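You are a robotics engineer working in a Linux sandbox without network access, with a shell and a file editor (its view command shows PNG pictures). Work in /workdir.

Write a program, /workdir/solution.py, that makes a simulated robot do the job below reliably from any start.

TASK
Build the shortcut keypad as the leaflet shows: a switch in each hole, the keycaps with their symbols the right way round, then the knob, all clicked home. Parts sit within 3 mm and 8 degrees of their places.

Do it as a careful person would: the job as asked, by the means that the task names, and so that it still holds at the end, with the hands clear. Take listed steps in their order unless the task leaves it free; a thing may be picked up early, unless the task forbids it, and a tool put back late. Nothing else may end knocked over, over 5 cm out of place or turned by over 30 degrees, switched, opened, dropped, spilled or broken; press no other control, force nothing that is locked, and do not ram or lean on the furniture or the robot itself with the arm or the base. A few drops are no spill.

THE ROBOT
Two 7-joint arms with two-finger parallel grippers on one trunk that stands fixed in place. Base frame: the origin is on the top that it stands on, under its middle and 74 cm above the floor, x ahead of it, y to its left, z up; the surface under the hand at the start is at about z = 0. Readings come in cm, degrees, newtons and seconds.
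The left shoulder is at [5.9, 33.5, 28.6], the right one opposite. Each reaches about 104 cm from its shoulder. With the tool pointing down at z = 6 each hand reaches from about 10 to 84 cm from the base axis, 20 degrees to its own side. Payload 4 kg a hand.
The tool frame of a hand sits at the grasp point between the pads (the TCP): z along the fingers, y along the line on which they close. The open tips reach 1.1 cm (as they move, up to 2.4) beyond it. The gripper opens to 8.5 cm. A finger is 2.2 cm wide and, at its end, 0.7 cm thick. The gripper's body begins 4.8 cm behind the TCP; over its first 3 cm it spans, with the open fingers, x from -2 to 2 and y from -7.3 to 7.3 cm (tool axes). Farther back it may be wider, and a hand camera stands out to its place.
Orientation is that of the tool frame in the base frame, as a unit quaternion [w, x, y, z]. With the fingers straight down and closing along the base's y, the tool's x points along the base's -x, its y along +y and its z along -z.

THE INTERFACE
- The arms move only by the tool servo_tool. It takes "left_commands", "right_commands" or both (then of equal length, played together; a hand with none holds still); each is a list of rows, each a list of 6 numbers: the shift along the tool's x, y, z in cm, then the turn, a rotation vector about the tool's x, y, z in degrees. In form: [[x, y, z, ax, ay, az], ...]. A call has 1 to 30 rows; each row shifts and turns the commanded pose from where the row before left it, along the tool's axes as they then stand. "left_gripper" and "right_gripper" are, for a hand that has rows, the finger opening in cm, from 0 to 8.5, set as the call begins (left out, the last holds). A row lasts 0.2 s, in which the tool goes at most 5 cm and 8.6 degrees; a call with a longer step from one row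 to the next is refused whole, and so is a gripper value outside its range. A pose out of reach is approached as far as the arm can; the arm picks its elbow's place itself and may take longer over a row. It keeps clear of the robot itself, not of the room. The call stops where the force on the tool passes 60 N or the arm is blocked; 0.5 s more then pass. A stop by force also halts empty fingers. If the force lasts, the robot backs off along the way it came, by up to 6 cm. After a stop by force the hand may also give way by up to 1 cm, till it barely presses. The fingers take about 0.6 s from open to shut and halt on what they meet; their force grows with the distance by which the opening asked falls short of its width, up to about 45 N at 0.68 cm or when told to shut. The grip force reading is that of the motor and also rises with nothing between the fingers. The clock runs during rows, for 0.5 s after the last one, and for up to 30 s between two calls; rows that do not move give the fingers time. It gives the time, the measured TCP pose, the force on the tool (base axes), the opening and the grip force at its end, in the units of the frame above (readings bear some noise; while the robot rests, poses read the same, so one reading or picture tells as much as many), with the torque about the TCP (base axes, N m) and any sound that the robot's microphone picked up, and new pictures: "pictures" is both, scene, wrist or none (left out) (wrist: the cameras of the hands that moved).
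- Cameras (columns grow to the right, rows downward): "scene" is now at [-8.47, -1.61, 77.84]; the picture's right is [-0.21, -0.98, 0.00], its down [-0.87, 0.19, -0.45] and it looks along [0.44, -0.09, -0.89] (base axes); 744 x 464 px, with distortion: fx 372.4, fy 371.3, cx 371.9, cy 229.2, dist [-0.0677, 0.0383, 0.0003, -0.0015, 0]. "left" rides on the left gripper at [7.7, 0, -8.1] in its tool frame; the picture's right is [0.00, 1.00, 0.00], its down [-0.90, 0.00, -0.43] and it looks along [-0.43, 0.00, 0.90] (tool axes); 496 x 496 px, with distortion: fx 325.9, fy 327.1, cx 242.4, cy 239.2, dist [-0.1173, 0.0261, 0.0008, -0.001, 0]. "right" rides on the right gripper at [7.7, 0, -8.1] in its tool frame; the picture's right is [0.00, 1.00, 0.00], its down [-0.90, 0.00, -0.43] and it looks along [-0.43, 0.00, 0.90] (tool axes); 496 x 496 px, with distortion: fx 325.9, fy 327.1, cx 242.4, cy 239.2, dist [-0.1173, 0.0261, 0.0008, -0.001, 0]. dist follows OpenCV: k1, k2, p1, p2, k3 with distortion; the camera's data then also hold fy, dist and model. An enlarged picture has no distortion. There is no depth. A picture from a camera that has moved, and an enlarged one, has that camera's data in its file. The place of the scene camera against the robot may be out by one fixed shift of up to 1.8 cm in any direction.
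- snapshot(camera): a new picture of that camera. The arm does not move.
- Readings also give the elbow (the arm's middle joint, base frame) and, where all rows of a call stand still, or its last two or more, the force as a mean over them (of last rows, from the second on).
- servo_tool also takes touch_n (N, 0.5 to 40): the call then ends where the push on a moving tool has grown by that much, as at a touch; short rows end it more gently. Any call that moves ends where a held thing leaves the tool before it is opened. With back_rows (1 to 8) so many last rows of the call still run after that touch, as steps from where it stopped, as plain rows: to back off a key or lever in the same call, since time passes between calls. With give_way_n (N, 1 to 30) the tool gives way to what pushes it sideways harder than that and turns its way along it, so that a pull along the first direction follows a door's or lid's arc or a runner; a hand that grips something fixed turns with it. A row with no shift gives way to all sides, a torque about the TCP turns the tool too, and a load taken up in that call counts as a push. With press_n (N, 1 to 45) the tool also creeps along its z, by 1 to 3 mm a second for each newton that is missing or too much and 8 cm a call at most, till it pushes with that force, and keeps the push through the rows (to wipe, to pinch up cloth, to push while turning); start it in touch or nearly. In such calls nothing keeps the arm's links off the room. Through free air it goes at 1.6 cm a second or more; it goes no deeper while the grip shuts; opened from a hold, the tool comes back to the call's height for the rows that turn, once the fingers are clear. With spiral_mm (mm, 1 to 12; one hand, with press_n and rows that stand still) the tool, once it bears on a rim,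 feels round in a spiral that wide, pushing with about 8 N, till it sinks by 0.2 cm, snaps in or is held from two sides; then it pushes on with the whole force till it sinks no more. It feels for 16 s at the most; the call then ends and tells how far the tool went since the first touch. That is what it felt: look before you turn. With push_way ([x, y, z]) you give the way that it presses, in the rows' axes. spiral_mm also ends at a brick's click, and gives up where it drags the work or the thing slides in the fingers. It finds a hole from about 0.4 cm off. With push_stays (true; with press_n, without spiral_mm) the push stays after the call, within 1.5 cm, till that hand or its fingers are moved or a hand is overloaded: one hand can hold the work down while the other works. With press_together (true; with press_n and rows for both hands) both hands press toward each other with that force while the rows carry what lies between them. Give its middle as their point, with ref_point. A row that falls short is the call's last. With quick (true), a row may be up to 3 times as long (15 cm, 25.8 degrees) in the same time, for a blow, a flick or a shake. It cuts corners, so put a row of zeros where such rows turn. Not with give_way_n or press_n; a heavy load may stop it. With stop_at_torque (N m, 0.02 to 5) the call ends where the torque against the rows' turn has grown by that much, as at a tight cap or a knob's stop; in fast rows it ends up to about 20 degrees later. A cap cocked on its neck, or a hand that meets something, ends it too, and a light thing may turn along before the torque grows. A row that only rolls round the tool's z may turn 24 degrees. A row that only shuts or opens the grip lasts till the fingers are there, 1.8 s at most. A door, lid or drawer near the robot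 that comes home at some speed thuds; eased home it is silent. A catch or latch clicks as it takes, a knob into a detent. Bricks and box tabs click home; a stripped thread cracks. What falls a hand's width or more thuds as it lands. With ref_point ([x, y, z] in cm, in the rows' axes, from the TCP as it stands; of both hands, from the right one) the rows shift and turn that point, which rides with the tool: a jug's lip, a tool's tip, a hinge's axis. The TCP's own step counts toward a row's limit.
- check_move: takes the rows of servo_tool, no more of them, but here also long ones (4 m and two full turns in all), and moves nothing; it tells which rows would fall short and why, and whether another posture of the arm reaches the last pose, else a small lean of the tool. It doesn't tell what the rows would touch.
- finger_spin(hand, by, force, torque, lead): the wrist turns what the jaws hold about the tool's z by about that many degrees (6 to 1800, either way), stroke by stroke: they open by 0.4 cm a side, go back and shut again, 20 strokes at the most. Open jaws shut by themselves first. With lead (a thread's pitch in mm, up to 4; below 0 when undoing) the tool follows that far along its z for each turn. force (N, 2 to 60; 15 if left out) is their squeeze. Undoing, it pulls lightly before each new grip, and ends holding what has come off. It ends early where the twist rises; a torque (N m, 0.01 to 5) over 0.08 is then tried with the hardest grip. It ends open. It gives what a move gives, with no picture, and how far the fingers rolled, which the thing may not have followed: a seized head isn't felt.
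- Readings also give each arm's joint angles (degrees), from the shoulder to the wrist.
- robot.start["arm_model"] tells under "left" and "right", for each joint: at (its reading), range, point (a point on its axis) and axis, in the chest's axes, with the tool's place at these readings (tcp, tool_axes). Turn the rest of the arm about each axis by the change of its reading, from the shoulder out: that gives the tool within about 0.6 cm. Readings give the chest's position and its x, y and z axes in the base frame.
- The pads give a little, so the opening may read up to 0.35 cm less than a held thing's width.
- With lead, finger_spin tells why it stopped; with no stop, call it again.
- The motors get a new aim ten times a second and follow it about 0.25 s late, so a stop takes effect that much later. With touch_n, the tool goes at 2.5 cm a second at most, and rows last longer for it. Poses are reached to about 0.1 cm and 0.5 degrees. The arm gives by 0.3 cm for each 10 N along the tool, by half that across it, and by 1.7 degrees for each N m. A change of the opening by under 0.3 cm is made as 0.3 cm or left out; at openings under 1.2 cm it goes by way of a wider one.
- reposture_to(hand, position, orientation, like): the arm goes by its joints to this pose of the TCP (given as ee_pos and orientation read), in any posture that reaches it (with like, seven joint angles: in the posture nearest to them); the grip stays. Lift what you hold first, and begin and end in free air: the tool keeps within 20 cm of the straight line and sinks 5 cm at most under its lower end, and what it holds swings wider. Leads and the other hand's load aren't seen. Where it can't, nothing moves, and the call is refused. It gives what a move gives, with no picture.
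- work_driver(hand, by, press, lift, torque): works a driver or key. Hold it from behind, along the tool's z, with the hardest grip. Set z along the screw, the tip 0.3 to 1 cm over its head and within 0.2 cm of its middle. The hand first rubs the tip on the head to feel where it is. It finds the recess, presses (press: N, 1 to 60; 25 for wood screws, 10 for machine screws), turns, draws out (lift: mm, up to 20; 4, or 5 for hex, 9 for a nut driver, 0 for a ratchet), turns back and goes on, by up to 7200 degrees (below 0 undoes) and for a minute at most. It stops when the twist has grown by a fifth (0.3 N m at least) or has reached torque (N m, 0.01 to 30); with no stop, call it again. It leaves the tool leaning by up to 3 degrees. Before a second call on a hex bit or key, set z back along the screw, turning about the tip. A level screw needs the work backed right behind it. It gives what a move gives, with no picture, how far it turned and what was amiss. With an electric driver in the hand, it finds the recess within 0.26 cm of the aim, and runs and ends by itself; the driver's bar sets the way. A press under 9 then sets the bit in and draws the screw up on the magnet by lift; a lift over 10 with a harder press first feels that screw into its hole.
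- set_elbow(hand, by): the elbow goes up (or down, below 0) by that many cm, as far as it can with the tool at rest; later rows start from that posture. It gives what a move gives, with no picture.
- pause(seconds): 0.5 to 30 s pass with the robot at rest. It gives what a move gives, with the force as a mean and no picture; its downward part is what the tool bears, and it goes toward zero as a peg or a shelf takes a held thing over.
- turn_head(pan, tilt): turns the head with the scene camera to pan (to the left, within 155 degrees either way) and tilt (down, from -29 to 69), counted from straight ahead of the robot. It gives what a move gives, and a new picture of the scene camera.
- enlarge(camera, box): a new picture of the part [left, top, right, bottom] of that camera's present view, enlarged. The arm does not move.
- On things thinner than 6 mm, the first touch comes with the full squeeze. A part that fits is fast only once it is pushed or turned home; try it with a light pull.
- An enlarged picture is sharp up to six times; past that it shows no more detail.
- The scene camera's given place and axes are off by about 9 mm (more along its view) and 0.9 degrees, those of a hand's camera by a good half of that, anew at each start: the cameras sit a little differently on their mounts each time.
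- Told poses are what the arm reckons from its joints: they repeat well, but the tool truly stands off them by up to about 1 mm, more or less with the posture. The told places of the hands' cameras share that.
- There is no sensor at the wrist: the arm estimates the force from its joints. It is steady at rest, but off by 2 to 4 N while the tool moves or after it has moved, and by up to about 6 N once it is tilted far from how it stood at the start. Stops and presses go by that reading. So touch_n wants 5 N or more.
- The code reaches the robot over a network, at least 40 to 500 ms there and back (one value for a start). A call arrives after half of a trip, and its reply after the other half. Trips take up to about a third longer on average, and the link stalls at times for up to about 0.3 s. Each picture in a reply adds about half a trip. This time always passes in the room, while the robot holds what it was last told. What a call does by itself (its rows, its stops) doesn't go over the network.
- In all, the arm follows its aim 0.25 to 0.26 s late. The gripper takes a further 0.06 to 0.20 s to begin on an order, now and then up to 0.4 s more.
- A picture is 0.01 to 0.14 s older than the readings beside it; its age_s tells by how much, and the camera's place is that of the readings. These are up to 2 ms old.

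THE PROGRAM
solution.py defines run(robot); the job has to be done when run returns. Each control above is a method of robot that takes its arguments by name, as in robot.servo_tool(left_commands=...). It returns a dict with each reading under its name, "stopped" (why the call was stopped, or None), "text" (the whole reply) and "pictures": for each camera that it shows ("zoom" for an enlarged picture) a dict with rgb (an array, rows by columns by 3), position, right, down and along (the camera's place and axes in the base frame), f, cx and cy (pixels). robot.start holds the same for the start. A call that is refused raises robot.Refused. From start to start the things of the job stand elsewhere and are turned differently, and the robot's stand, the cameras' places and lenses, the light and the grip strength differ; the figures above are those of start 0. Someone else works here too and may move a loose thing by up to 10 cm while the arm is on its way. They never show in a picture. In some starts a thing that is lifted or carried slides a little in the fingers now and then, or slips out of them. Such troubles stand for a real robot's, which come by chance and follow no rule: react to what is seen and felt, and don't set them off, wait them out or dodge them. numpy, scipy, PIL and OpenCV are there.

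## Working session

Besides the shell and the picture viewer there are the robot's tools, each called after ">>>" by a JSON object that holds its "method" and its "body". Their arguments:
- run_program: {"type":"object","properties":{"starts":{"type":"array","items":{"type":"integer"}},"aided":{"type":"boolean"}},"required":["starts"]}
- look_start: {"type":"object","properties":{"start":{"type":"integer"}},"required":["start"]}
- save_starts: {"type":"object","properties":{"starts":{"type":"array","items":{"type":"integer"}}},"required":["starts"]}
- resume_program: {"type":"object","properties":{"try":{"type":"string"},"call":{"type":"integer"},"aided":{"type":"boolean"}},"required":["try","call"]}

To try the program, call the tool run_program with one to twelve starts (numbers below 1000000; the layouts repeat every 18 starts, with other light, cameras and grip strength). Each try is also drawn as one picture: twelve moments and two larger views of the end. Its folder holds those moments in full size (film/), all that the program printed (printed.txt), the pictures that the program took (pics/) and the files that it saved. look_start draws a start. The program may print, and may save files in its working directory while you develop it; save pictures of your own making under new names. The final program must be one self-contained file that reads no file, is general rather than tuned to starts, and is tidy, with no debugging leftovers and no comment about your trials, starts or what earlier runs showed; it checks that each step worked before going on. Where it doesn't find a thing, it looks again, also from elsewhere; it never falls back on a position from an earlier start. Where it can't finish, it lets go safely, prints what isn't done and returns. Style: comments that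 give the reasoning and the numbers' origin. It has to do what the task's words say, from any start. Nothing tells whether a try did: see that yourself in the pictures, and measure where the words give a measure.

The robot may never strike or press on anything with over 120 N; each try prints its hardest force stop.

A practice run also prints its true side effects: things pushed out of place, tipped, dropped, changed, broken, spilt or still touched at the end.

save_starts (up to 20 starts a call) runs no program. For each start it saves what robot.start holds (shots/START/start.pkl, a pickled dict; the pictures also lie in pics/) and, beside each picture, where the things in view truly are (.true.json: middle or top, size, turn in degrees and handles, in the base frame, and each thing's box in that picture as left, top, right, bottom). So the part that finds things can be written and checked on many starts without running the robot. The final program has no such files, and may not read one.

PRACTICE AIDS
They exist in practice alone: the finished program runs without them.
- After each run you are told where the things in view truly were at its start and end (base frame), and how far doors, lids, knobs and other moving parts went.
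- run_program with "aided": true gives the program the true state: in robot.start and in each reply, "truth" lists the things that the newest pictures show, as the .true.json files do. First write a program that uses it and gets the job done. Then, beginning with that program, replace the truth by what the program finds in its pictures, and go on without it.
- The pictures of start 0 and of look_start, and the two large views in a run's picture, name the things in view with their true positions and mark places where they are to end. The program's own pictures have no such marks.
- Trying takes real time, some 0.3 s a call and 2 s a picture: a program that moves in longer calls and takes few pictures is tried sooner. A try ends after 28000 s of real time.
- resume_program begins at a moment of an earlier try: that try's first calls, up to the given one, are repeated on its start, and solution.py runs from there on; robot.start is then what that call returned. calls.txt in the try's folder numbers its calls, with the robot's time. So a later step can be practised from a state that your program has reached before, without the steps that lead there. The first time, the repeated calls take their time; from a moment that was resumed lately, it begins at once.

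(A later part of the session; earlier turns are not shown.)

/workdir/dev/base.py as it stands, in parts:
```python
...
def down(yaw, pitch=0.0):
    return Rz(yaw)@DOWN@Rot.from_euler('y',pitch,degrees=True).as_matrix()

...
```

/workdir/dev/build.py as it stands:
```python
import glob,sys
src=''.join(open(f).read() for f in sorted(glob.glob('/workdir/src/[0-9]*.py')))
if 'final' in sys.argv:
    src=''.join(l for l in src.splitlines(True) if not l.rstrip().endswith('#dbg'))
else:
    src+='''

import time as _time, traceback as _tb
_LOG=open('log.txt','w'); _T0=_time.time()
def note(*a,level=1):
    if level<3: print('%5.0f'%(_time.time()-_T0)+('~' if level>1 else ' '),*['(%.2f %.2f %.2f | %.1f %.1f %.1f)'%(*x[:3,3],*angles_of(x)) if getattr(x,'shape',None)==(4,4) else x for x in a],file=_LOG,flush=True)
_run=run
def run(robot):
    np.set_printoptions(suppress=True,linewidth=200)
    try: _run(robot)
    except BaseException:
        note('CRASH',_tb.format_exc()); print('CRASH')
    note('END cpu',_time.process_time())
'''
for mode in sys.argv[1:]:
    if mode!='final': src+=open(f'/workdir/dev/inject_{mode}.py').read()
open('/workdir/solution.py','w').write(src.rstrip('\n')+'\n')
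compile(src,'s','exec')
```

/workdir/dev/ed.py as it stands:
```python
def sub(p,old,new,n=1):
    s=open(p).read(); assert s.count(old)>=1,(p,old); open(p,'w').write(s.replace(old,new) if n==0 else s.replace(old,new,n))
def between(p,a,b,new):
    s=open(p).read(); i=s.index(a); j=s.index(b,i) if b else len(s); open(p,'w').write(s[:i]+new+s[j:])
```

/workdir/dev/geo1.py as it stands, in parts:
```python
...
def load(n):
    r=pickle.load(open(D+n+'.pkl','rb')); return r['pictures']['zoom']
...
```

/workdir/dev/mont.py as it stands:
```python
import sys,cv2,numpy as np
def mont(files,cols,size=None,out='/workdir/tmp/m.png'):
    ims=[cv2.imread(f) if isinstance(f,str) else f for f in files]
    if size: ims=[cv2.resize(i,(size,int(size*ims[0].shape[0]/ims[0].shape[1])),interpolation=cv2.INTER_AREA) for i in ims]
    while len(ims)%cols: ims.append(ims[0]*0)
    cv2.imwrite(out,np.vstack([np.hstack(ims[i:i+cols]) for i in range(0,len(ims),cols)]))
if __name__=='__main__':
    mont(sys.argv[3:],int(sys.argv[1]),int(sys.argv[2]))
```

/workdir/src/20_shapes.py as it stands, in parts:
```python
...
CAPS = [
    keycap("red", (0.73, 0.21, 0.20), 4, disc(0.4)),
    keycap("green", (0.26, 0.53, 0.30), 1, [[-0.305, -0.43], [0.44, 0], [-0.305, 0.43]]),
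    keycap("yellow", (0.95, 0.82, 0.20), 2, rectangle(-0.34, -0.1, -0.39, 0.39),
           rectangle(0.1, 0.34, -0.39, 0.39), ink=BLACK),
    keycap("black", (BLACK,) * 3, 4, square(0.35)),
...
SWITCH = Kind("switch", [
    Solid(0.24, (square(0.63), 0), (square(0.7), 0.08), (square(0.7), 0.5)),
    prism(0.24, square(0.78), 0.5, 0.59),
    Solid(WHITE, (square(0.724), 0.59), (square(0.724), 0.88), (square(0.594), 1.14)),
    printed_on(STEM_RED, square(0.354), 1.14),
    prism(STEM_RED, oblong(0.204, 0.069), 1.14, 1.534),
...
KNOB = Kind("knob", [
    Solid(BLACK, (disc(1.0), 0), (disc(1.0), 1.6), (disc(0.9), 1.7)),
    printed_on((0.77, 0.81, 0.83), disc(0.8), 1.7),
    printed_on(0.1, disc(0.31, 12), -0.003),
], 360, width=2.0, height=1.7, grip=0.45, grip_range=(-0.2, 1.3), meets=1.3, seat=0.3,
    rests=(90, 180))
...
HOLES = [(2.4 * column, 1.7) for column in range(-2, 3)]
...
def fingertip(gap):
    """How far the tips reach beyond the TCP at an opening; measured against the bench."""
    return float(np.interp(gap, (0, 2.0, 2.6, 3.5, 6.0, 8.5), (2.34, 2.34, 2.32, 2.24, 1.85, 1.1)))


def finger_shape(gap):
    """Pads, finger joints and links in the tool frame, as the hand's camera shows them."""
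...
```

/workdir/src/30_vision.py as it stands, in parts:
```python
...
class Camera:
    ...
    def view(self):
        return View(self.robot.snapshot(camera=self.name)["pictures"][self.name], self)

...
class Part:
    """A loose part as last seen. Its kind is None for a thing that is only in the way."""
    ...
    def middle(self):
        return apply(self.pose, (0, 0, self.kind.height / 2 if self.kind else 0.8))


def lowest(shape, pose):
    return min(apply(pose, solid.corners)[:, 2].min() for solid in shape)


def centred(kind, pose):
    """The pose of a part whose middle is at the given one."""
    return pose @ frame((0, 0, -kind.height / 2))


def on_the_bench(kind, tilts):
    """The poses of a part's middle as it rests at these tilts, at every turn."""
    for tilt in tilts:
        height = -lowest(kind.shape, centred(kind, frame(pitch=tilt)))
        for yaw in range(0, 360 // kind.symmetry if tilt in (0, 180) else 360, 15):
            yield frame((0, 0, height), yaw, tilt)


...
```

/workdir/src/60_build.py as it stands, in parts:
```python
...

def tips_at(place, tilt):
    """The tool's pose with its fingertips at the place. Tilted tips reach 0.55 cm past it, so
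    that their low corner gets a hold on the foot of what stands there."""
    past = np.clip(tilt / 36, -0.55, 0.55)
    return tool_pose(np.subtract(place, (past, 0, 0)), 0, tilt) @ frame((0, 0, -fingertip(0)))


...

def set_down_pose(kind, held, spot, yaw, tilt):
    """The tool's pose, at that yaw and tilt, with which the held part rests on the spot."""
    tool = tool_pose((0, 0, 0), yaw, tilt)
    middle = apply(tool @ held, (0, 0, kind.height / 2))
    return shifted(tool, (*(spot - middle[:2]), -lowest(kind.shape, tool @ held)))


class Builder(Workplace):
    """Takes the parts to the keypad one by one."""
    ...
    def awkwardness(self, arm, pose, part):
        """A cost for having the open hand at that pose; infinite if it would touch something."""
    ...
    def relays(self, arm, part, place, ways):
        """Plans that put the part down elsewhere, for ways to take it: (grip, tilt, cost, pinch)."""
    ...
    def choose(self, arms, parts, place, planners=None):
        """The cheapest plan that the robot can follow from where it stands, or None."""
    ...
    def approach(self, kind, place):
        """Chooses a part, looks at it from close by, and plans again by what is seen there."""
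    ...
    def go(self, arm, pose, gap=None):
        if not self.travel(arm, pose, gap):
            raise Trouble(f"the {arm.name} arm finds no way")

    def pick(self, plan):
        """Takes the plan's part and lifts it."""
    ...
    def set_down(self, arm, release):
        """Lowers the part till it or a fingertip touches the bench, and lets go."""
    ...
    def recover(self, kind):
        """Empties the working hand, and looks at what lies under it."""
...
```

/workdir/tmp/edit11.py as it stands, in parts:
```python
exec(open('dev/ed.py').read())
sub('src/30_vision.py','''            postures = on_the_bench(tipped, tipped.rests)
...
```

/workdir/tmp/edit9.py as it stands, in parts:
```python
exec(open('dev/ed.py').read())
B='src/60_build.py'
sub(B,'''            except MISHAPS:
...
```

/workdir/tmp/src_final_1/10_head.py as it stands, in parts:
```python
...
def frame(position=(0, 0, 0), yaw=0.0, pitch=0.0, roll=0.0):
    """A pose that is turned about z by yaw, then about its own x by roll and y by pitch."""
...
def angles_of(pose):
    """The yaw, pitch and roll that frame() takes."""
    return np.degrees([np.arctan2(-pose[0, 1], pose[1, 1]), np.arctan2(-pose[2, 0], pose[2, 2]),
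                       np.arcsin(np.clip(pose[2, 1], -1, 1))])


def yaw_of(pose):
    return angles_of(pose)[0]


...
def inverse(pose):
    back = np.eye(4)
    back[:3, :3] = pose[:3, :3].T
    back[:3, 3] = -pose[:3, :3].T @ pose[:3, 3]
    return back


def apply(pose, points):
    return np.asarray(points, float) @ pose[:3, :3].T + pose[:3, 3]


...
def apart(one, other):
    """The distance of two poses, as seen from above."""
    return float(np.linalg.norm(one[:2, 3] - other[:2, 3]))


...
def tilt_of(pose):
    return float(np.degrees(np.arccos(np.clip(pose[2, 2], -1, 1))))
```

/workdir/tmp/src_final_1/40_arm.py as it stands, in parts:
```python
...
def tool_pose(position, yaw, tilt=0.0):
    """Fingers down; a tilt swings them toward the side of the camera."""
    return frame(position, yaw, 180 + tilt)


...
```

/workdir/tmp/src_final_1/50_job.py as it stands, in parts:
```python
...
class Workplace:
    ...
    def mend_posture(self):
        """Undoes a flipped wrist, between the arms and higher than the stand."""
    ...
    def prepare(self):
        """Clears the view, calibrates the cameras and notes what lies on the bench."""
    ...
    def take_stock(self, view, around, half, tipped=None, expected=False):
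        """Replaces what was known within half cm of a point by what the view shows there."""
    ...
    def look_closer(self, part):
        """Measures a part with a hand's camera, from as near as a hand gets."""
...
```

```bash
cd /workdir && cat > tmp/geo.py <<'EOF'
exec(open('dev/lib.py').read())
def case(kind,L,g,r,past,turn):
    pose=centred(kind,next(iter(on_the_bench(kind,[L])))); part=Part(kind,pose,1)
    h=0.12+1.1*abs(np.sin(np.radians(g)))
    grip=frame((*part.middle[:2],0),turn)@tool_pose((-past*np.sign(g),0,h),0,g)@frame((0,0,-fingertip(0)))
    held=inverse(grip)@pose
    rel=set_down_pose(kind,held,np.zeros(2),0,r)
    drop=-lowest(finger_shape(kind.width),rel)
    z=0.55 if kind is SWITCH else 0.2 if kind is not KNOB else 0.8
    line=apply(held,np.c_[np.linspace(-.78,.78,157)*(1 if kind is SWITCH else 1.15),np.zeros(157),np.full(157,z)])
    on=((line[:,2]<fingertip(0)-0.12)&(np.abs(line[:,0])<1.1)).mean()
    mid=apply(held,(0,0,kind.height/2))
    return f'res {tilt_of(rel@held):4.0f} drop {drop:5.2f} on {on:4.2f} mid x {mid[0]:5.2f} behind {fingertip(0)-mid[2]:5.2f}'
for kind,Ls in ((SWITCH,(79,99,116,137,180)),(CAPS[0],(100,180))):
  for L in Ls:
    print(kind.name,L)
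    for g,r in ((50,-40),(40,-40),(35,-40),(30,-40)):
        for past in (0.55,0.3,0.1,0):
            print(f'  g{g:4} r{r:4} past {past:4}',case(kind,L,g,r,past,0),' | ',f'g{r:4} r{g:4}',case(kind,L,r,g,past,180))
EOF
python tmp/geo.py
```

```text
switch 79
  g  50 r -40 past 0.55 res   11 drop  0.40 on 0.53 mid x -0.46 behind  0.33  |  g -40 r  50 res   11 drop  0.54 on 0.56 mid x  0.43 behind  0.35
  g  50 r -40 past  0.3 res   11 drop  0.15 on 0.27 mid x -0.30 behind  0.14  |  g -40 r  50 res   11 drop  0.29 on 0.39 mid x  0.24 behind  0.19
  g  50 r -40 past  0.1 res   11 drop -0.05 on 0.08 mid x -0.18 behind -0.02  |  g -40 r  50 res   11 drop  0.09 on 0.27 mid x  0.08 behind  0.06
  g  50 r -40 past    0 res   11 drop -0.15 on 0.00 mid x -0.11 behind -0.09  |  g -40 r  50 res   11 drop -0.01 on 0.20 mid x  0.01 behind -0.01
  g  40 r -40 past 0.55 res    1 drop  0.48 on 0.56 mid x -0.43 behind  0.35  |  g -40 r  40 res    1 drop  0.48 on 0.56 mid x  0.43 behind  0.35
  g  40 r -40 past  0.3 res    1 drop  0.24 on 0.39 mid x -0.24 behind  0.19  |  g -40 r  40 res    1 drop  0.24 on 0.39 mid x  0.24 behind  0.19
  g  40 r -40 past  0.1 res    1 drop  0.04 on 0.27 mid x -0.08 behind  0.06  |  g -40 r  40 res    1 drop  0.04 on 0.27 mid x  0.08 behind  0.06
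  g  40 r -40 past    0 res    1 drop -0.06 on 0.20 mid x -0.01 behind -0.01  |  g -40 r  40 res    1 drop -0.06 on 0.20 mid x  0.01 behind -0.01
  g  35 r -40 past 0.55 res    4 drop  0.46 on 0.59 mid x -0.41 behind  0.37  |  g -40 r  35 res    4 drop  0.36 on 0.56 mid x  0.43 behind  0.35
  g  35 r -40 past  0.3 res    4 drop  0.22 on 0.46 mid x -0.21 behind  0.23  |  g -40 r  35 res    4 drop  0.12 on 0.39 mid x  0.24 behind  0.19
  g  35 r -40 past  0.1 res    4 drop  0.03 on 0.35 mid x -0.04 behind  0.11  |  g -40 r  35 res    4 drop -0.07 on 0.27 mid x  0.08 behind  0.06
  g  35 r -40 past    0 res    4 drop -0.07 on 0.30 mid x  0.04 behind  0.05  |  g -40 r  35 res    4 drop -0.17 on 0.20 mid x  0.01 behind -0.01
  g  30 r -40 past 0.55 res    9 drop  0.43 on 0.62 mid x -0.40 behind  0.40  |  g -40 r  30 res    9 drop  0.22 on 0.56 mid x  0.43 behind  0.35
  g  30 r -40 past  0.3 res    9 drop  0.20 on 0.52 mid x -0.19 behind  0.28  |  g -40 r  30 res    9 drop -0.02 on 0.39 mid x  0.24 behind  0.19
  g  30 r -40 past  0.1 res    9 drop  0.01 on 0.43 mid x -0.01 behind  0.18  |  g -40 r  30 res    9 drop -0.20 on 0.27 mid x  0.08 behind  0.06
  g  30 r -40 past    0 res    9 drop -0.08 on 0.39 mid x  0.07 behind  0.13  |  g -40 r  30 res    9 drop -0.30 on 0.20 mid x  0.01 behind -0.01
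switch 99
  g  50 r -40 past 0.55 res    9 drop  0.42 on 0.52 mid x -0.52 behind  0.28  |  g -40 r  50 res    9 drop  0.55 on 0.54 mid x  0.48 behind  0.29
  g  50 r -40 past  0.3 res    9 drop  0.17 on 0.36 mid x -0.36 behind  0.09  |  g -40 r  50 res    9 drop  0.30 on 0.43 mid x  0.28 behind  0.13
  g  50 r -40 past  0.1 res    9 drop -0.03 on 0.22 mid x -0.23 behind -0.06  |  g -40 r  50 res    9 drop  0.10 on 0.33 mid x  0.13 behind -0.00
  g  50 r -40 past    0 res    9 drop -0.13 on 0.16 mid x -0.17 behind -0.14  |  g -40 r  50 res    9 drop  0.00 on 0.28 mid x  0.05 behind -0.06
  g  40 r -40 past 0.55 res   19 drop  0.32 on 0.54 mid x -0.48 behind  0.29  |  g -40 r  40 res   19 drop  0.32 on 0.54 mid x  0.48 behind  0.29
  g  40 r -40 past  0.3 res   19 drop  0.07 on 0.43 mid x -0.28 behind  0.13  |  g -40 r  40 res   19 drop  0.07 on 0.43 mid x  0.28 behind  0.13
  g  40 r -40 past  0.1 res   19 drop -0.12 on 0.33 mid x -0.13 behind -0.00  |  g -40 r  40 res   19 drop -0.12 on 0.33 mid x  0.13 behind -0.00
  g  40 r -40 past    0 res   19 drop -0.22 on 0.28 mid x -0.05 behind -0.06  |  g -40 r  40 res   19 drop -0.22 on 0.28 mid x  0.05 behind -0.06
  g  35 r -40 past 0.55 res   24 drop  0.29 on 0.57 mid x -0.46 behind  0.31  |  g -40 r  35 res   24 drop  0.20 on 0.54 mid x  0.48 behind  0.29
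  g  35 r -40 past  0.3 res   24 drop  0.05 on 0.46 mid x -0.25 behind  0.17  |  g -40 r  35 res   24 drop -0.04 on 0.43 mid x  0.28 behind  0.13
  g  35 r -40 past  0.1 res   24 drop -0.14 on 0.38 mid x -0.09 behind  0.05  |  g -40 r  35 res   24 drop -0.24 on 0.33 mid x  0.13 behind -0.00
  g  35 r -40 past    0 res   24 drop -0.24 on 0.34 mid x -0.00 behind -0.01  |  g -40 r  35 res   24 drop -0.33 on 0.28 mid x  0.05 behind -0.06
  g  30 r -40 past 0.55 res   29 drop  0.29 on 0.60 mid x -0.44 behind  0.34  |  g -40 r  30 res   29 drop  0.07 on 0.54 mid x  0.48 behind  0.29
  g  30 r -40 past  0.3 res   29 drop  0.05 on 0.51 mid x -0.22 behind  0.21  |  g -40 r  30 res   29 drop -0.16 on 0.43 mid x  0.28 behind  0.13
  g  30 r -40 past  0.1 res   29 drop -0.14 on 0.45 mid x -0.05 behind  0.11  |  g -40 r  30 res   29 drop -0.35 on 0.33 mid x  0.13 behind -0.00
  g  30 r -40 past    0 res   29 drop -0.23 on 0.41 mid x  0.04 behind  0.06  |  g -40 r  30 res   29 drop -0.44 on 0.28 mid x  0.05 behind -0.06
switch 116
  g  50 r -40 past 0.55 res   26 drop  0.31 on 0.54 mid x -0.55 behind  0.25  |  g -40 r  50 res   26 drop  0.44 on 0.55 mid x  0.50 behind  0.26
  g  50 r -40 past  0.3 res   26 drop  0.06 on 0.40 mid x -0.39 behind  0.06  |  g -40 r  50 res   26 drop  0.19 on 0.45 mid x  0.31 behind  0.10
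  g  50 r -40 past  0.1 res   26 drop -0.14 on 0.29 mid x -0.26 behind -0.09  |  g -40 r  50 res   26 drop -0.01 on 0.36 mid x  0.16 behind -0.03
  g  50 r -40 past    0 res   26 drop -0.24 on 0.24 mid x -0.20 behind -0.17  |  g -40 r  50 res   26 drop -0.11 on 0.32 mid x  0.08 behind -0.10
  g  40 r -40 past 0.55 res   36 drop  0.25 on 0.55 mid x -0.50 behind  0.26  |  g -40 r  40 res   36 drop  0.25 on 0.55 mid x  0.50 behind  0.26
  g  40 r -40 past  0.3 res   36 drop  0.00 on 0.45 mid x -0.31 behind  0.10  |  g -40 r  40 res   36 drop  0.00 on 0.45 mid x  0.31 behind  0.10
  g  40 r -40 past  0.1 res   36 drop -0.19 on 0.36 mid x -0.16 behind -0.03  |  g -40 r  40 res   36 drop -0.19 on 0.36 mid x  0.16 behind -0.03
  g  40 r -40 past    0 res   36 drop -0.29 on 0.32 mid x -0.08 behind -0.10  |  g -40 r  40 res   36 drop -0.29 on 0.32 mid x  0.08 behind -0.10
  g  35 r -40 past 0.55 res   41 drop  0.25 on 0.58 mid x -0.48 behind  0.27  |  g -40 r  35 res   41 drop  0.15 on 0.55 mid x  0.50 behind  0.26
  g  35 r -40 past  0.3 res   41 drop  0.01 on 0.48 mid x -0.27 behind  0.13  |  g -40 r  35 res   41 drop -0.09 on 0.45 mid x  0.31 behind  0.10
  g  35 r -40 past  0.1 res   41 drop -0.19 on 0.41 mid x -0.11 behind  0.02  |  g -40 r  35 res   41 drop -0.28 on 0.36 mid x  0.16 behind -0.03
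  g  35 r -40 past    0 res   41 drop -0.28 on 0.38 mid x -0.03 behind -0.04  |  g -40 r  35 res   41 drop -0.38 on 0.32 mid x  0.08 behind -0.10
  g  30 r -40 past 0.55 res   46 drop  0.26 on 0.61 mid x -0.46 behind  0.30  |  g -40 r  30 res   46 drop  0.05 on 0.55 mid x  0.50 behind  0.26
  g  30 r -40 past  0.3 res   46 drop  0.03 on 0.53 mid x -0.24 behind  0.18  |  g -40 r  30 res   46 drop -0.19 on 0.45 mid x  0.31 behind  0.10
  g  30 r -40 past  0.1 res   46 drop -0.16 on 0.46 mid x -0.07 behind  0.08  |  g -40 r  30 res   46 drop -0.37 on 0.36 mid x  0.16 behind -0.03
  g  30 r -40 past    0 res   46 drop -0.25 on 0.43 mid x  0.02 behind  0.03  |  g -40 r  30 res   46 drop -0.47 on 0.32 mid x  0.08 behind -0.10
switch 137
  g  50 r -40 past 0.55 res   47 drop  0.29 on 0.58 mid x -0.55 behind  0.25  |  g -40 r  50 res   47 drop  0.43 on 0.61 mid x  0.50 behind  0.26
  g  50 r -40 past  0.3 res   47 drop  0.04 on 0.46 mid x -0.39 behind  0.06  |  g -40 r  50 res   47 drop  0.18 on 0.50 mid x  0.31 behind  0.10
  g  50 r -40 past  0.1 res   47 drop -0.16 on 0.36 mid x -0.26 behind -0.09  |  g -40 r  50 res   47 drop -0.02 on 0.42 mid x  0.16 behind -0.03
  g  50 r -40 past    0 res   47 drop -0.26 on 0.31 mid x -0.20 behind -0.17  |  g -40 r  50 res   47 drop -0.12 on 0.38 mid x  0.08 behind -0.10
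  g  40 r -40 past 0.55 res   57 drop  0.28 on 0.61 mid x -0.50 behind  0.26  |  g -40 r  40 res   57 drop  0.28 on 0.61 mid x  0.50 behind  0.26
  g  40 r -40 past  0.3 res   57 drop  0.03 on 0.50 mid x -0.31 behind  0.10  |  g -40 r  40 res   57 drop  0.03 on 0.50 mid x  0.31 behind  0.10
  g  40 r -40 past  0.1 res   57 drop -0.16 on 0.42 mid x -0.16 behind -0.03  |  g -40 r  40 res   57 drop -0.16 on 0.42 mid x  0.16 behind -0.03
  g  40 r -40 past    0 res   57 drop -0.26 on 0.38 mid x -0.08 behind -0.10  |  g -40 r  40 res   57 drop -0.26 on 0.38 mid x  0.08 behind -0.10
  g  35 r -40 past 0.55 res   62 drop  0.30 on 0.63 mid x -0.48 behind  0.28  |  g -40 r  35 res   62 drop  0.20 on 0.61 mid x  0.50 behind  0.26
  g  35 r -40 past  0.3 res   62 drop  0.06 on 0.54 mid x -0.27 behind  0.13  |  g -40 r  35 res   62 drop -0.04 on 0.50 mid x  0.31 behind  0.10
  g  35 r -40 past  0.1 res   62 drop -0.14 on 0.46 mid x -0.11 behind  0.02  |  g -40 r  35 res   62 drop -0.23 on 0.42 mid x  0.16 behind -0.03
  g  35 r -40 past    0 res   62 drop -0.23 on 0.43 mid x -0.03 behind -0.04  |  g -40 r  35 res   62 drop -0.33 on 0.38 mid x  0.08 behind -0.10
  g  30 r -40 past 0.55 res   67 drop  0.34 on 0.66 mid x -0.46 behind  0.30  |  g -40 r  30 res   67 drop  0.12 on 0.61 mid x  0.50 behind  0.26
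  g  30 r -40 past  0.3 res   67 drop  0.10 on 0.58 mid x -0.24 behind  0.18  |  g -40 r  30 res   67 drop -0.11 on 0.50 mid x  0.31 behind  0.10
  g  30 r -40 past  0.1 res   67 drop -0.09 on 0.52 mid x -0.07 behind  0.08  |  g -40 r  30 res   67 drop -0.30 on 0.42 mid x  0.16 behind -0.03
  g  30 r -40 past    0 res   67 drop -0.18 on 0.48 mid x  0.02 behind  0.03  |  g -40 r  30 res   67 drop -0.39 on 0.38 mid x  0.08 behind -0.10
switch 180
  g  50 r -40 past 0.55 res   90 drop  0.49 on 0.76 mid x -0.50 behind  0.30  |  g -40 r  50 res   90 drop  0.63 on 0.85 mid x  0.46 behind  0.31
  g  50 r -40 past  0.3 res   90 drop  0.24 on 0.61 mid x -0.34 behind  0.11  |  g -40 r  50 res   90 drop  0.38 on 0.69 mid x  0.27 behind  0.15
  g  50 r -40 past  0.1 res   90 drop  0.04 on 0.48 mid x -0.21 behind -0.05  |  g -40 r  50 res   90 drop  0.18 on 0.57 mid x  0.11 behind  0.02
  g  50 r -40 past    0 res   90 drop -0.06 on 0.41 mid x -0.15 behind -0.12  |  g -40 r  50 res   90 drop  0.08 on 0.50 mid x  0.04 behind -0.04
  g  40 r -40 past 0.55 res  100 drop  0.51 on 0.85 mid x -0.46 behind  0.31  |  g -40 r  40 res  100 drop  0.51 on 0.85 mid x  0.46 behind  0.31
  g  40 r -40 past  0.3 res  100 drop  0.27 on 0.69 mid x -0.27 behind  0.15  |  g -40 r  40 res  100 drop  0.27 on 0.69 mid x  0.27 behind  0.15
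  g  40 r -40 past  0.1 res  100 drop  0.07 on 0.57 mid x -0.11 behind  0.02  |  g -40 r  40 res  100 drop  0.07 on 0.57 mid x  0.11 behind  0.02
  g  40 r -40 past    0 res  100 drop -0.03 on 0.50 mid x -0.04 behind -0.04  |  g -40 r  40 res  100 drop -0.03 on 0.50 mid x  0.04 behind -0.04
  g  35 r -40 past 0.55 res  105 drop  0.53 on 0.93 mid x -0.44 behind  0.33  |  g -40 r  35 res  105 drop  0.43 on 0.85 mid x  0.46 behind  0.31
  g  35 r -40 past  0.3 res  105 drop  0.29 on 0.77 mid x -0.24 behind  0.19  |  g -40 r  35 res  105 drop  0.19 on 0.69 mid x  0.27 behind  0.15
  g  35 r -40 past  0.1 res  105 drop  0.09 on 0.64 mid x -0.07 behind  0.07  |  g -40 r  35 res  105 drop -0.01 on 0.57 mid x  0.11 behind  0.02
  g  35 r -40 past    0 res  105 drop -0.00 on 0.58 mid x  0.01 behind  0.01  |  g -40 r  35 res  105 drop -0.10 on 0.50 mid x  0.04 behind -0.04
  g  30 r -40 past 0.55 res  110 drop  0.55 on 1.00 mid x -0.43 behind  0.36  |  g -40 r  30 res  110 drop  0.34 on 0.85 mid x  0.46 behind  0.31
  g  30 r -40 past  0.3 res  110 drop  0.32 on 0.89 mid x -0.21 behind  0.24  |  g -40 r  30 res  110 drop  0.10 on 0.69 mid x  0.27 behind  0.15
  g  30 r -40 past  0.1 res  110 drop  0.13 on 0.76 mid x -0.04 behind  0.14  |  g -40 r  30 res  110 drop -0.09 on 0.57 mid x  0.11 behind  0.02
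  g  30 r -40 past    0 res  110 drop  0.03 on 0.69 mid x  0.05 behind  0.09  |  g -40 r  30 res  110 drop -0.18 on 0.50 mid x  0.04 behind -0.04
red keycap 100
  g  50 r -40 past 0.55 res   10 drop  0.49 on 0.46 mid x -0.44 behind  0.35  |  g -40 r  50 res   10 drop  0.63 on 0.52 mid x  0.41 behind  0.37
  g  50 r -40 past  0.3 res   10 drop  0.24 on 0.32 mid x -0.28 behind  0.16  |  g -40 r  50 res   10 drop  0.38 on 0.42 mid x  0.22 behind  0.21
  g  50 r -40 past  0.1 res   10 drop  0.04 on 0.22 mid x -0.15 behind  0.00  |  g -40 r  50 res   10 drop  0.18 on 0.34 mid x  0.06 behind  0.08
  g  50 r -40 past    0 res   10 drop -0.06 on 0.16 mid x -0.09 behind -0.07  |  g -40 r  50 res   10 drop  0.08 on 0.29 mid x -0.01 behind  0.01
  g  40 r -40 past 0.55 res   20 drop  0.36 on 0.52 mid x -0.41 behind  0.37  |  g -40 r  40 res   20 drop  0.36 on 0.52 mid x  0.41 behind  0.37
  g  40 r -40 past  0.3 res   20 drop  0.12 on 0.42 mid x -0.22 behind  0.21  |  g -40 r  40 res   20 drop  0.12 on 0.42 mid x  0.22 behind  0.21
  g  40 r -40 past  0.1 res   20 drop -0.08 on 0.34 mid x -0.06 behind  0.08  |  g -40 r  40 res   20 drop -0.08 on 0.34 mid x  0.06 behind  0.08
  g  40 r -40 past    0 res   20 drop -0.18 on 0.29 mid x  0.01 behind  0.01  |  g -40 r  40 res   20 drop -0.18 on 0.29 mid x -0.01 behind  0.01
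  g  35 r -40 past 0.55 res   25 drop  0.32 on 0.55 mid x -0.40 behind  0.39  |  g -40 r  35 res   25 drop  0.23 on 0.52 mid x  0.41 behind  0.37
  g  35 r -40 past  0.3 res   25 drop  0.08 on 0.46 mid x -0.19 behind  0.25  |  g -40 r  35 res   25 drop -0.02 on 0.42 mid x  0.22 behind  0.21
  g  35 r -40 past  0.1 res   25 drop -0.11 on 0.39 mid x -0.03 behind  0.14  |  g -40 r  35 res   25 drop -0.21 on 0.34 mid x  0.06 behind  0.08
  g  35 r -40 past    0 res   25 drop -0.21 on 0.36 mid x  0.05 behind  0.08  |  g -40 r  35 res   25 drop -0.31 on 0.29 mid x -0.01 behind  0.01
  g  30 r -40 past 0.55 res   30 drop  0.30 on 0.59 mid x -0.39 behind  0.43  |  g -40 r  30 res   30 drop  0.09 on 0.52 mid x  0.41 behind  0.37
  g  30 r -40 past  0.3 res   30 drop  0.06 on 0.52 mid x -0.17 behind  0.30  |  g -40 r  30 res   30 drop -0.15 on 0.42 mid x  0.22 behind  0.21
  g  30 r -40 past  0.1 res   30 drop -0.12 on 0.46 mid x  0.00 behind  0.20  |  g -40 r  30 res   30 drop -0.34 on 0.34 mid x  0.06 behind  0.08
  g  30 r -40 past    0 res   30 drop -0.22 on 0.43 mid x  0.09 behind  0.15  |  g -40 r  30 res   30 drop -0.43 on 0.29 mid x -0.01 behind  0.01
red keycap 180
  g  50 r -40 past 0.55 res   90 drop  0.37 on 0.76 mid x -0.60 behind  0.21  |  g -40 r  50 res   90 drop  0.51 on 0.86 mid x  0.54 behind  0.21
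  g  50 r -40 past  0.3 res   90 drop  0.12 on 0.63 mid x -0.44 behind  0.02  |  g -40 r  50 res   90 drop  0.26 on 0.72 mid x  0.35 behind  0.05
  g  50 r -40 past  0.1 res   90 drop -0.08 on 0.52 mid x -0.31 behind -0.13  |  g -40 r  50 res   90 drop  0.06 on 0.61 mid x  0.20 behind -0.08
  g  50 r -40 past    0 res   90 drop -0.18 on 0.46 mid x -0.25 behind -0.21  |  g -40 r  50 res   90 drop -0.04 on 0.55 mid x  0.12 behind -0.15
  g  40 r -40 past 0.55 res  100 drop  0.38 on 0.86 mid x -0.54 behind  0.21  |  g -40 r  40 res  100 drop  0.38 on 0.86 mid x  0.54 behind  0.21
  g  40 r -40 past  0.3 res  100 drop  0.14 on 0.72 mid x -0.35 behind  0.05  |  g -40 r  40 res  100 drop  0.14 on 0.72 mid x  0.35 behind  0.05
  g  40 r -40 past  0.1 res  100 drop -0.06 on 0.61 mid x -0.20 behind -0.08  |  g -40 r  40 res  100 drop -0.06 on 0.61 mid x  0.20 behind -0.08
  g  40 r -40 past    0 res  100 drop -0.16 on 0.55 mid x -0.12 behind -0.15  |  g -40 r  40 res  100 drop -0.16 on 0.55 mid x  0.12 behind -0.15
  g  35 r -40 past 0.55 res  105 drop  0.34 on 0.94 mid x -0.52 behind  0.22  |  g -40 r  35 res  105 drop  0.24 on 0.86 mid x  0.54 behind  0.21
  g  35 r -40 past  0.3 res  105 drop  0.09 on 0.80 mid x -0.31 behind  0.08  |  g -40 r  35 res  105 drop -0.00 on 0.72 mid x  0.35 behind  0.05
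  g  35 r -40 past  0.1 res  105 drop -0.10 on 0.69 mid x -0.15 behind -0.04  |  g -40 r  35 res  105 drop -0.20 on 0.61 mid x  0.20 behind -0.08
  g  35 r -40 past    0 res  105 drop -0.20 on 0.64 mid x -0.07 behind -0.09  |  g -40 r  35 res  105 drop -0.29 on 0.55 mid x  0.12 behind -0.15
  g  30 r -40 past 0.55 res  110 drop  0.31 on 1.00 mid x -0.49 behind  0.25  |  g -40 r  30 res  110 drop  0.09 on 0.86 mid x  0.54 behind  0.21
  g  30 r -40 past  0.3 res  110 drop  0.07 on 0.92 mid x -0.28 behind  0.12  |  g -40 r  30 res  110 drop -0.14 on 0.72 mid x  0.35 behind  0.05
  g  30 r -40 past  0.1 res  110 drop -0.12 on 0.80 mid x -0.10 behind  0.02  |  g -40 r  30 res  110 drop -0.33 on 0.61 mid x  0.20 behind -0.08
  g  30 r -40 past    0 res  110 drop -0.21 on 0.75 mid x -0.02 behind -0.03  |  g -40 r  30 res  110 drop -0.42 on 0.55 mid x  0.12 behind -0.15
```

```bash
cd /workdir && grep -h "SWING\|TIPPED\|  down\|LOST\|CRASH" runs/033_*/log.txt | cut -c1-220; ls runs | tail -8
```

```text
  339  TIPPED 100
  381    down (36.67 -22.34 2.36 | -90.5 -129.9 0.2) part low 0.62 tip low -0.01 1.55 1.55 [0.7, -2.2, 2.8]
  390  SWING 1 from 100 tilts -40 50 -> (180, 0.7, array([-0.1, -1.9, -0.1]))
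  436    down (44.33 -14.43 2.53 | 179.5 140.0 0.2) part low 0.43 tip low 0.01 1.55 1.55 [1.2, -0.7, 1.8]
  444  SWING 2 from 180 tilts 50 -40 -> (78, 0.92, array([-0.5,  0.3,  0.1]))
  476    down (44.27 -14.31 2.52 | 179.3 140.1 -0.1) part low 0.52 tip low 0.0 1.55 1.55 [0.8, 0.5, 1.2]
  483  SWING 3 from 78 tilts 38 -40 -> (0, 0.85, array([-0.1,  0.2,  0. ]))
  522  TIPPED 101
  555    down (42.77 -16.36 2.36 | -90.6 -129.7 -0.3) part low 0.64 tip low -0.01 1.55 1.55 [-0.4, -1.7, 2.6]
  562  SWING 5 from 99 tilts -40 50 -> (179, 0.73, array([-0.2, -1.9, -0.1]))
  593    down (48.64 -3.72 2.53 | -90.5 140.1 -0.1) part low 0.55 tip low 0.01 1.55 1.55 [-0.2, -0.3, 0.9]
  601  SWING 6 from 180 tilts 50 -40 -> (137, 0.64, array([ 0.4, -1.2, -0.1]))
  632    down (38.36 -20.50 2.55 | 179.2 140.1 -0.2) part low 0.5 tip low 0.03 1.55 1.55 [1.1, -0.3, 0.9]
  639  SWING 7 from 179 tilts 50 -40 -> (102, 0.93, array([-1. , -0.4, -0. ]))
  681    down (36.75 -18.48 2.38 | 89.5 -130.3 -0.2) part low 0.59 tip low 0.01 1.55 1.55 [2.7, -0.2, 0.8]
  689  SWING 8 from 100 tilts -40 50 -> (101, 0.92, array([ 0.2,  1.9, -0.1]))
  726    down (24.65 -7.12 2.48 | 89.6 140.1 0.2) part low 0.36 tip low -0.04 1.55 1.55 [2.0, 2.0, 0.9]
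  734  SWING 9 from 102 tilts 50 -40 -> (0, 0.86, array([ 0.3, -0.3, -0.1]))
  744  CRASH Traceback (most recent call last):
  196  TIPPED 100
  242    down (60.44 -8.26 2.34 | 84.0 -130.1 -0.3) part low 0.49 tip low -0.03 1.57 1.57 [1.5, -0.6, 1.0]
  253  SWING 1 from 100 tilts -40 50 -> (0, 0.87, array([ 0.5,  0.1, -0. ]))
  297  TIPPED 99
  340    down (60.39 -8.18 2.35 | 84.1 -130.4 0.1) part low 0.5 tip low -0.02 1.57 1.57 [2.2, -1.6, -0.8]
  351  SWING 3 from 100 tilts -40 50 -> (0, 0.85, array([-0.1,  0.5, -0. ]))
  391  TIPPED 101
  430    down (60.42 -8.16 2.34 | 84.2 -130.1 0.2) part low 0.56 tip low -0.03 1.57 1.57 [1.1, 0.0, 0.8]
  440  SWING 5 from 100 tilts -40 50 -> (0, 0.87, array([-16. ,  11.8,  -0.1]))
  440  LOST
032_start4002
032_start5013
032_start6004
032_start7014
032_start8018
032_start9011
033_start1
033_start13
```

```bash
cd /workdir && cat > tmp/edit12.py <<'EOF'
exec(open('dev/ed.py').read())
between('src/60_build.py','def tips_at(place, tilt):','def set_down_pose(','''def tips_at(place, tilt, past=0.55):
    """The tool's pose with its fingertips at the place. Tilted tips reach so many cm past it, so
    that their low corner gets a hold on the foot of what stands there."""
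    past = np.clip(tilt / 36, -past, past)
    return tool_pose(np.subtract(place, (past, 0, 0)), 0, tilt) @ frame((0, 0, -fingertip(0)))


def grip_pose(part, yaw, tilt, past=0.55):
    """Tilted fingers, 2.2 cm wide, keep their low corner 0.12 cm over the bench."""
    height = part.kind.grip if tilt == 0 else 0.12 + 1.1 * abs(np.sin(np.radians(tilt)))
    foot = frame((*part.middle[:2], lowest(part.kind.shape, part.pose)), yaw)
    return foot @ tips_at((0, 0, height), tilt, past)


def grips(part, tilts=(0,)):
    """Grips with the pads flat on two sides, each with the tool's tilt for setting the part down.

    A part that has tipped over is swung back by 80 degrees; at a tilt of -40 the camera is still
    1.5 cm over the bench. It is held near the tips, so that it comes down on the bench together
    with their other corner: let fall by half a centimetre, it would tumble.
    """
    lean = tilt_of(part.pose)
    yaws = yaw_of(part.pose) + np.arange(0, 360, 90 if part.kind.symmetry <= 4 else 30)
    if lean < 10:
        return [(grip_pose(part, yaw, tilt), tilt) for yaw in yaws for tilt in tilts]
    if lean < 165:
        yaws = [np.degrees(np.arctan2(part.pose[1, 2], part.pose[0, 2]))]
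    return [(grip_pose(part, yaw + turn, tilt, past=0.3), -tilt)
            for yaw in yaws for turn, tilt in ((0, 40), (180, -40))]


''')
EOF
python tmp/edit12.py
cat > dev/inject_swing.py <<'EOF'


# practice only: tips a part over and rights it, again and again
def _build(self):
    self.prepare(); place=HOLES[0]
    state={}
    def known(kind):
        ks=[p for p in self.loose if p.kind is kind]
        if kind is not SWITCH: return ks
        return sorted([p for p in ks if np.linalg.norm(p.middle-state['spot'])<3.5],key=lambda p:np.linalg.norm(p.middle-state['spot']))[:1]
    state['spot']=min(self.known(SWITCH),key=lambda p:apart(p.pose,self.keypad)).middle
    self.known=known
    def carry(plan):
        self.pick(plan); state['spot']=apply(plan.release@plan.arm.load[1],(0,0,.7)); self.set_down(plan.arm,plan.release); self.astray=False
        p=(known(kind) or [None])[0]
        return p and (round(tilt_of(p.pose)),round(p.score,2),(p.middle-state['spot']).round(1))
    tips=0
    for n in range(44):
        kind=SWITCH if n<30 else CAPS[4] if n<38 else KNOB
        try:
            if not known(kind): self.look_closer(Part(kind,frame((*state['spot'][:2],0)),1))
            if not known(kind): note('LOST'); state['spot']=min([p for p in self.loose if p.kind is SWITCH],key=lambda p:apart(p.pose,self.keypad)).middle; continue
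            part=known(kind)[0]; lean=tilt_of(part.pose)
            if kind is SWITCH: state['spot']=part.middle
            if lean<10 or state.pop('over',False):
                def tip(arm,part,place):
                    if tilt_of(part.pose)<10: ways=[(grip_pose(part,yaw_of(part.pose)+y,t,0.3),-t) for y in (0,90,180,270) for t in (40,-40)]
                    else: y=np.degrees(np.arctan2(part.pose[1,2],part.pose[0,2])); ways=[(grip_pose(part,y+u,t,0.3),-t) for u,t in ((180,40),(0,-40))]
                    return self.relays(arm,part,place,[(g,r,self.awkwardness(arm,g,part),0.0) for g,r in ways])
                plan=self.choose(self.arms,[part],place,[tip])
                self.go(plan.arm,plan.lookout,plan.opening)
                self.take_stock(plan.arm.view(),part.middle,4,kind if lean>10 else None,expected=True)
                plan=self.choose([plan.arm],known(kind),place,[tip])
                note('TIPPED',kind.name,'from',round(lean),carry(plan)); tips+=lean<10
                if lean<10 and tips%4==3: state['over']=True
                continue
            self.mend_posture()
            plan=self.approach(kind,place); lean=tilt_of(plan.part.pose)
            note('SWING',n,kind.name,'from',round(lean),'tilts',round(angles_of(plan.grip)[1]%360-180),round(angles_of(plan.release)[1]%360-180),'->',carry(plan))
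        except Exception as m:
            note('TROUBLE',repr(m))
            with contextlib.suppress(Exception): self.recover(kind)
            self.astray=False
Builder.build=_build
EOF
python dev/build.py swing
```

```text
(no output)
```

>>> {"method": "run_program", "body": {"starts": [1,13], "aided": true}}

```text
start 1: the program ran to its end; ended at 1728 s after 1338 calls; force stops 0; side effects: none; picture: runs/034_start1/film.png
truly, at the start (base frame, cm): shortcut keypad middle [43.5, -5.2, 1.5], turned -3.0 degrees; key mechanism middle [43.6, 5.7, 0.8], turned 117.0 degrees; key mechanism middle [44.2, -23.0, 0.8], turned -117.0 degrees; key mechanism middle [38.3, -12.7, 0.8], turned -179.0 degrees; key mechanism middle [53.3, -12.6, 0.8], turned -47.0 degrees; key mechanism middle [17.1, -10.0, 0.8], turned 138.0 degrees; key mechanism middle [26.7, 0.4, 0.8], turned 43.0 degrees; key mechanism middle [15.5, 9.8, 0.8], turned -69.0 degrees; key mechanism middle [14.4, -15.2, 0.8], turned 44.0 degrees; key mechanism middle [38.3, 4.7, 0.8], turned 43.0 degrees; red keycap middle [67.0, -15.2, 0.6], turned -22.0 degrees; green keycap middle [76.7, -6.7, 0.6], turned 82.0 degrees; yellow keycap middle [67.7, 1.9, 0.6], turned -67.0 degrees; black keycap middle [53.8, -7.8, 0.6], turned 65.0 degrees; blue keycap middle [54.6, -2.9, 0.6], turned 77.0 degrees; white keycap middle [72.9, 12.8, 0.6], turned -94.0 degrees
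truly, at the end (base frame, cm): shortcut keypad middle [43.5, -5.2, 1.5], turned -3.0 degrees; key mechanism middle [43.6, 5.7, 0.8], turned 117.0 degrees; key mechanism middle [44.2, -23.0, 0.8], turned -117.0 degrees; key mechanism middle [49.5, -17.1, 0.8], turned 178.0 degrees; key mechanism middle [53.3, -12.6, 0.8], turned -47.0 degrees; key mechanism middle [17.1, -10.0, 0.8], turned 138.0 degrees; key mechanism middle [26.7, 0.4, 0.8], turned 43.0 degrees; key mechanism middle [15.5, 9.8, 0.8], turned -69.0 degrees; key mechanism middle [14.4, -15.2, 0.8], turned 44.0 degrees; key mechanism middle [38.3, 4.7, 0.8], turned 43.0 degrees; red keycap middle [67.0, -15.2, 0.6], turned -22.0 degrees; green keycap middle [76.7, -6.7, 0.6], turned 82.0 degrees; yellow keycap middle [67.7, 1.9, 0.6], turned -67.0 degrees; black keycap middle [53.8, -7.8, 0.6], turned 65.0 degrees; blue keycap middle [43.4, -14.2, 0.6], turned 71.0 degrees; white keycap middle [72.9, 12.8, 0.6], turned -94.0 degrees

start 13: the program ran to its end; ended at 1911 s after 1350 calls; force stops 0; side effects: none; picture: runs/034_start13/film.png
truly, at the start (base frame, cm): shortcut keypad middle [48.2, -16.2, 1.5], turned 84.0 degrees; key mechanism middle [36.9, -1.7, 0.8], turned -177.0 degrees; key mechanism middle [38.2, -7.4, 0.8], turned -69.0 degrees; key mechanism middle [30.5, 4.5, 0.8], turned 128.0 degrees; key mechanism middle [49.0, -1.6, 0.8], turned -56.0 degrees; key mechanism middle [27.9, 11.4, 0.8], turned 12.0 degrees; key mechanism middle [44.3, 1.6, 0.8], turned 5.0 degrees; key mechanism middle [56.8, -17.7, 0.8], turned -120.0 degrees; key mechanism middle [22.7, 9.1, 0.8], turned 74.0 degrees; key mechanism middle [31.3, 11.6, 0.8], turned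 -170.0 degrees; red keycap middle [70.4, 5.4, 0.6], turned 123.0 degrees; green keycap middle [69.5, -13.4, 0.6], turned 179.0 degrees; yellow keycap middle [55.0, -3.4, 0.6], turned -83.0 degrees; black keycap middle [64.5, -15.0, 0.6], turned -61.0 degrees; blue keycap middle [60.9, -4.0, 0.6], turned -21.0 degrees; white keycap middle [69.5, -1.6, 0.6], turned -159.0 degrees
truly, at the end (base frame, cm): shortcut keypad middle [48.2, -16.2, 1.5], turned 84.0 degrees; key mechanism middle [36.9, -1.7, 0.8], turned -177.0 degrees; key mechanism middle [38.2, -7.4, 0.8], turned -69.0 degrees; key mechanism middle [30.5, 4.5, 0.8], turned 128.0 degrees; key mechanism middle [49.0, -1.6, 0.8], turned -56.0 degrees; key mechanism middle [27.9, 11.4, 0.8], turned 12.0 degrees; key mechanism middle [44.3, 1.6, 0.8], turned 5.0 degrees; key mechanism middle [39.2, -16.0, 0.8], turned -96.0 degrees; key mechanism middle [22.7, 9.1, 0.8], turned 74.0 degrees; key mechanism middle [31.3, 11.6, 0.8], turned -170.0 degrees; red keycap middle [70.4, 5.4, 0.6], turned 123.0 degrees; green keycap middle [69.5, -13.4, 0.6], turned 179.0 degrees; yellow keycap middle [55.0, -3.4, 0.6], turned -83.0 degrees; black keycap middle [64.5, -15.0, 0.6], turned -61.0 degrees; blue keycap middle [60.4, -10.2, 0.6], turned 84.0 degrees; white keycap middle [69.5, -1.6, 0.6], turned -159.0 degrees
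```

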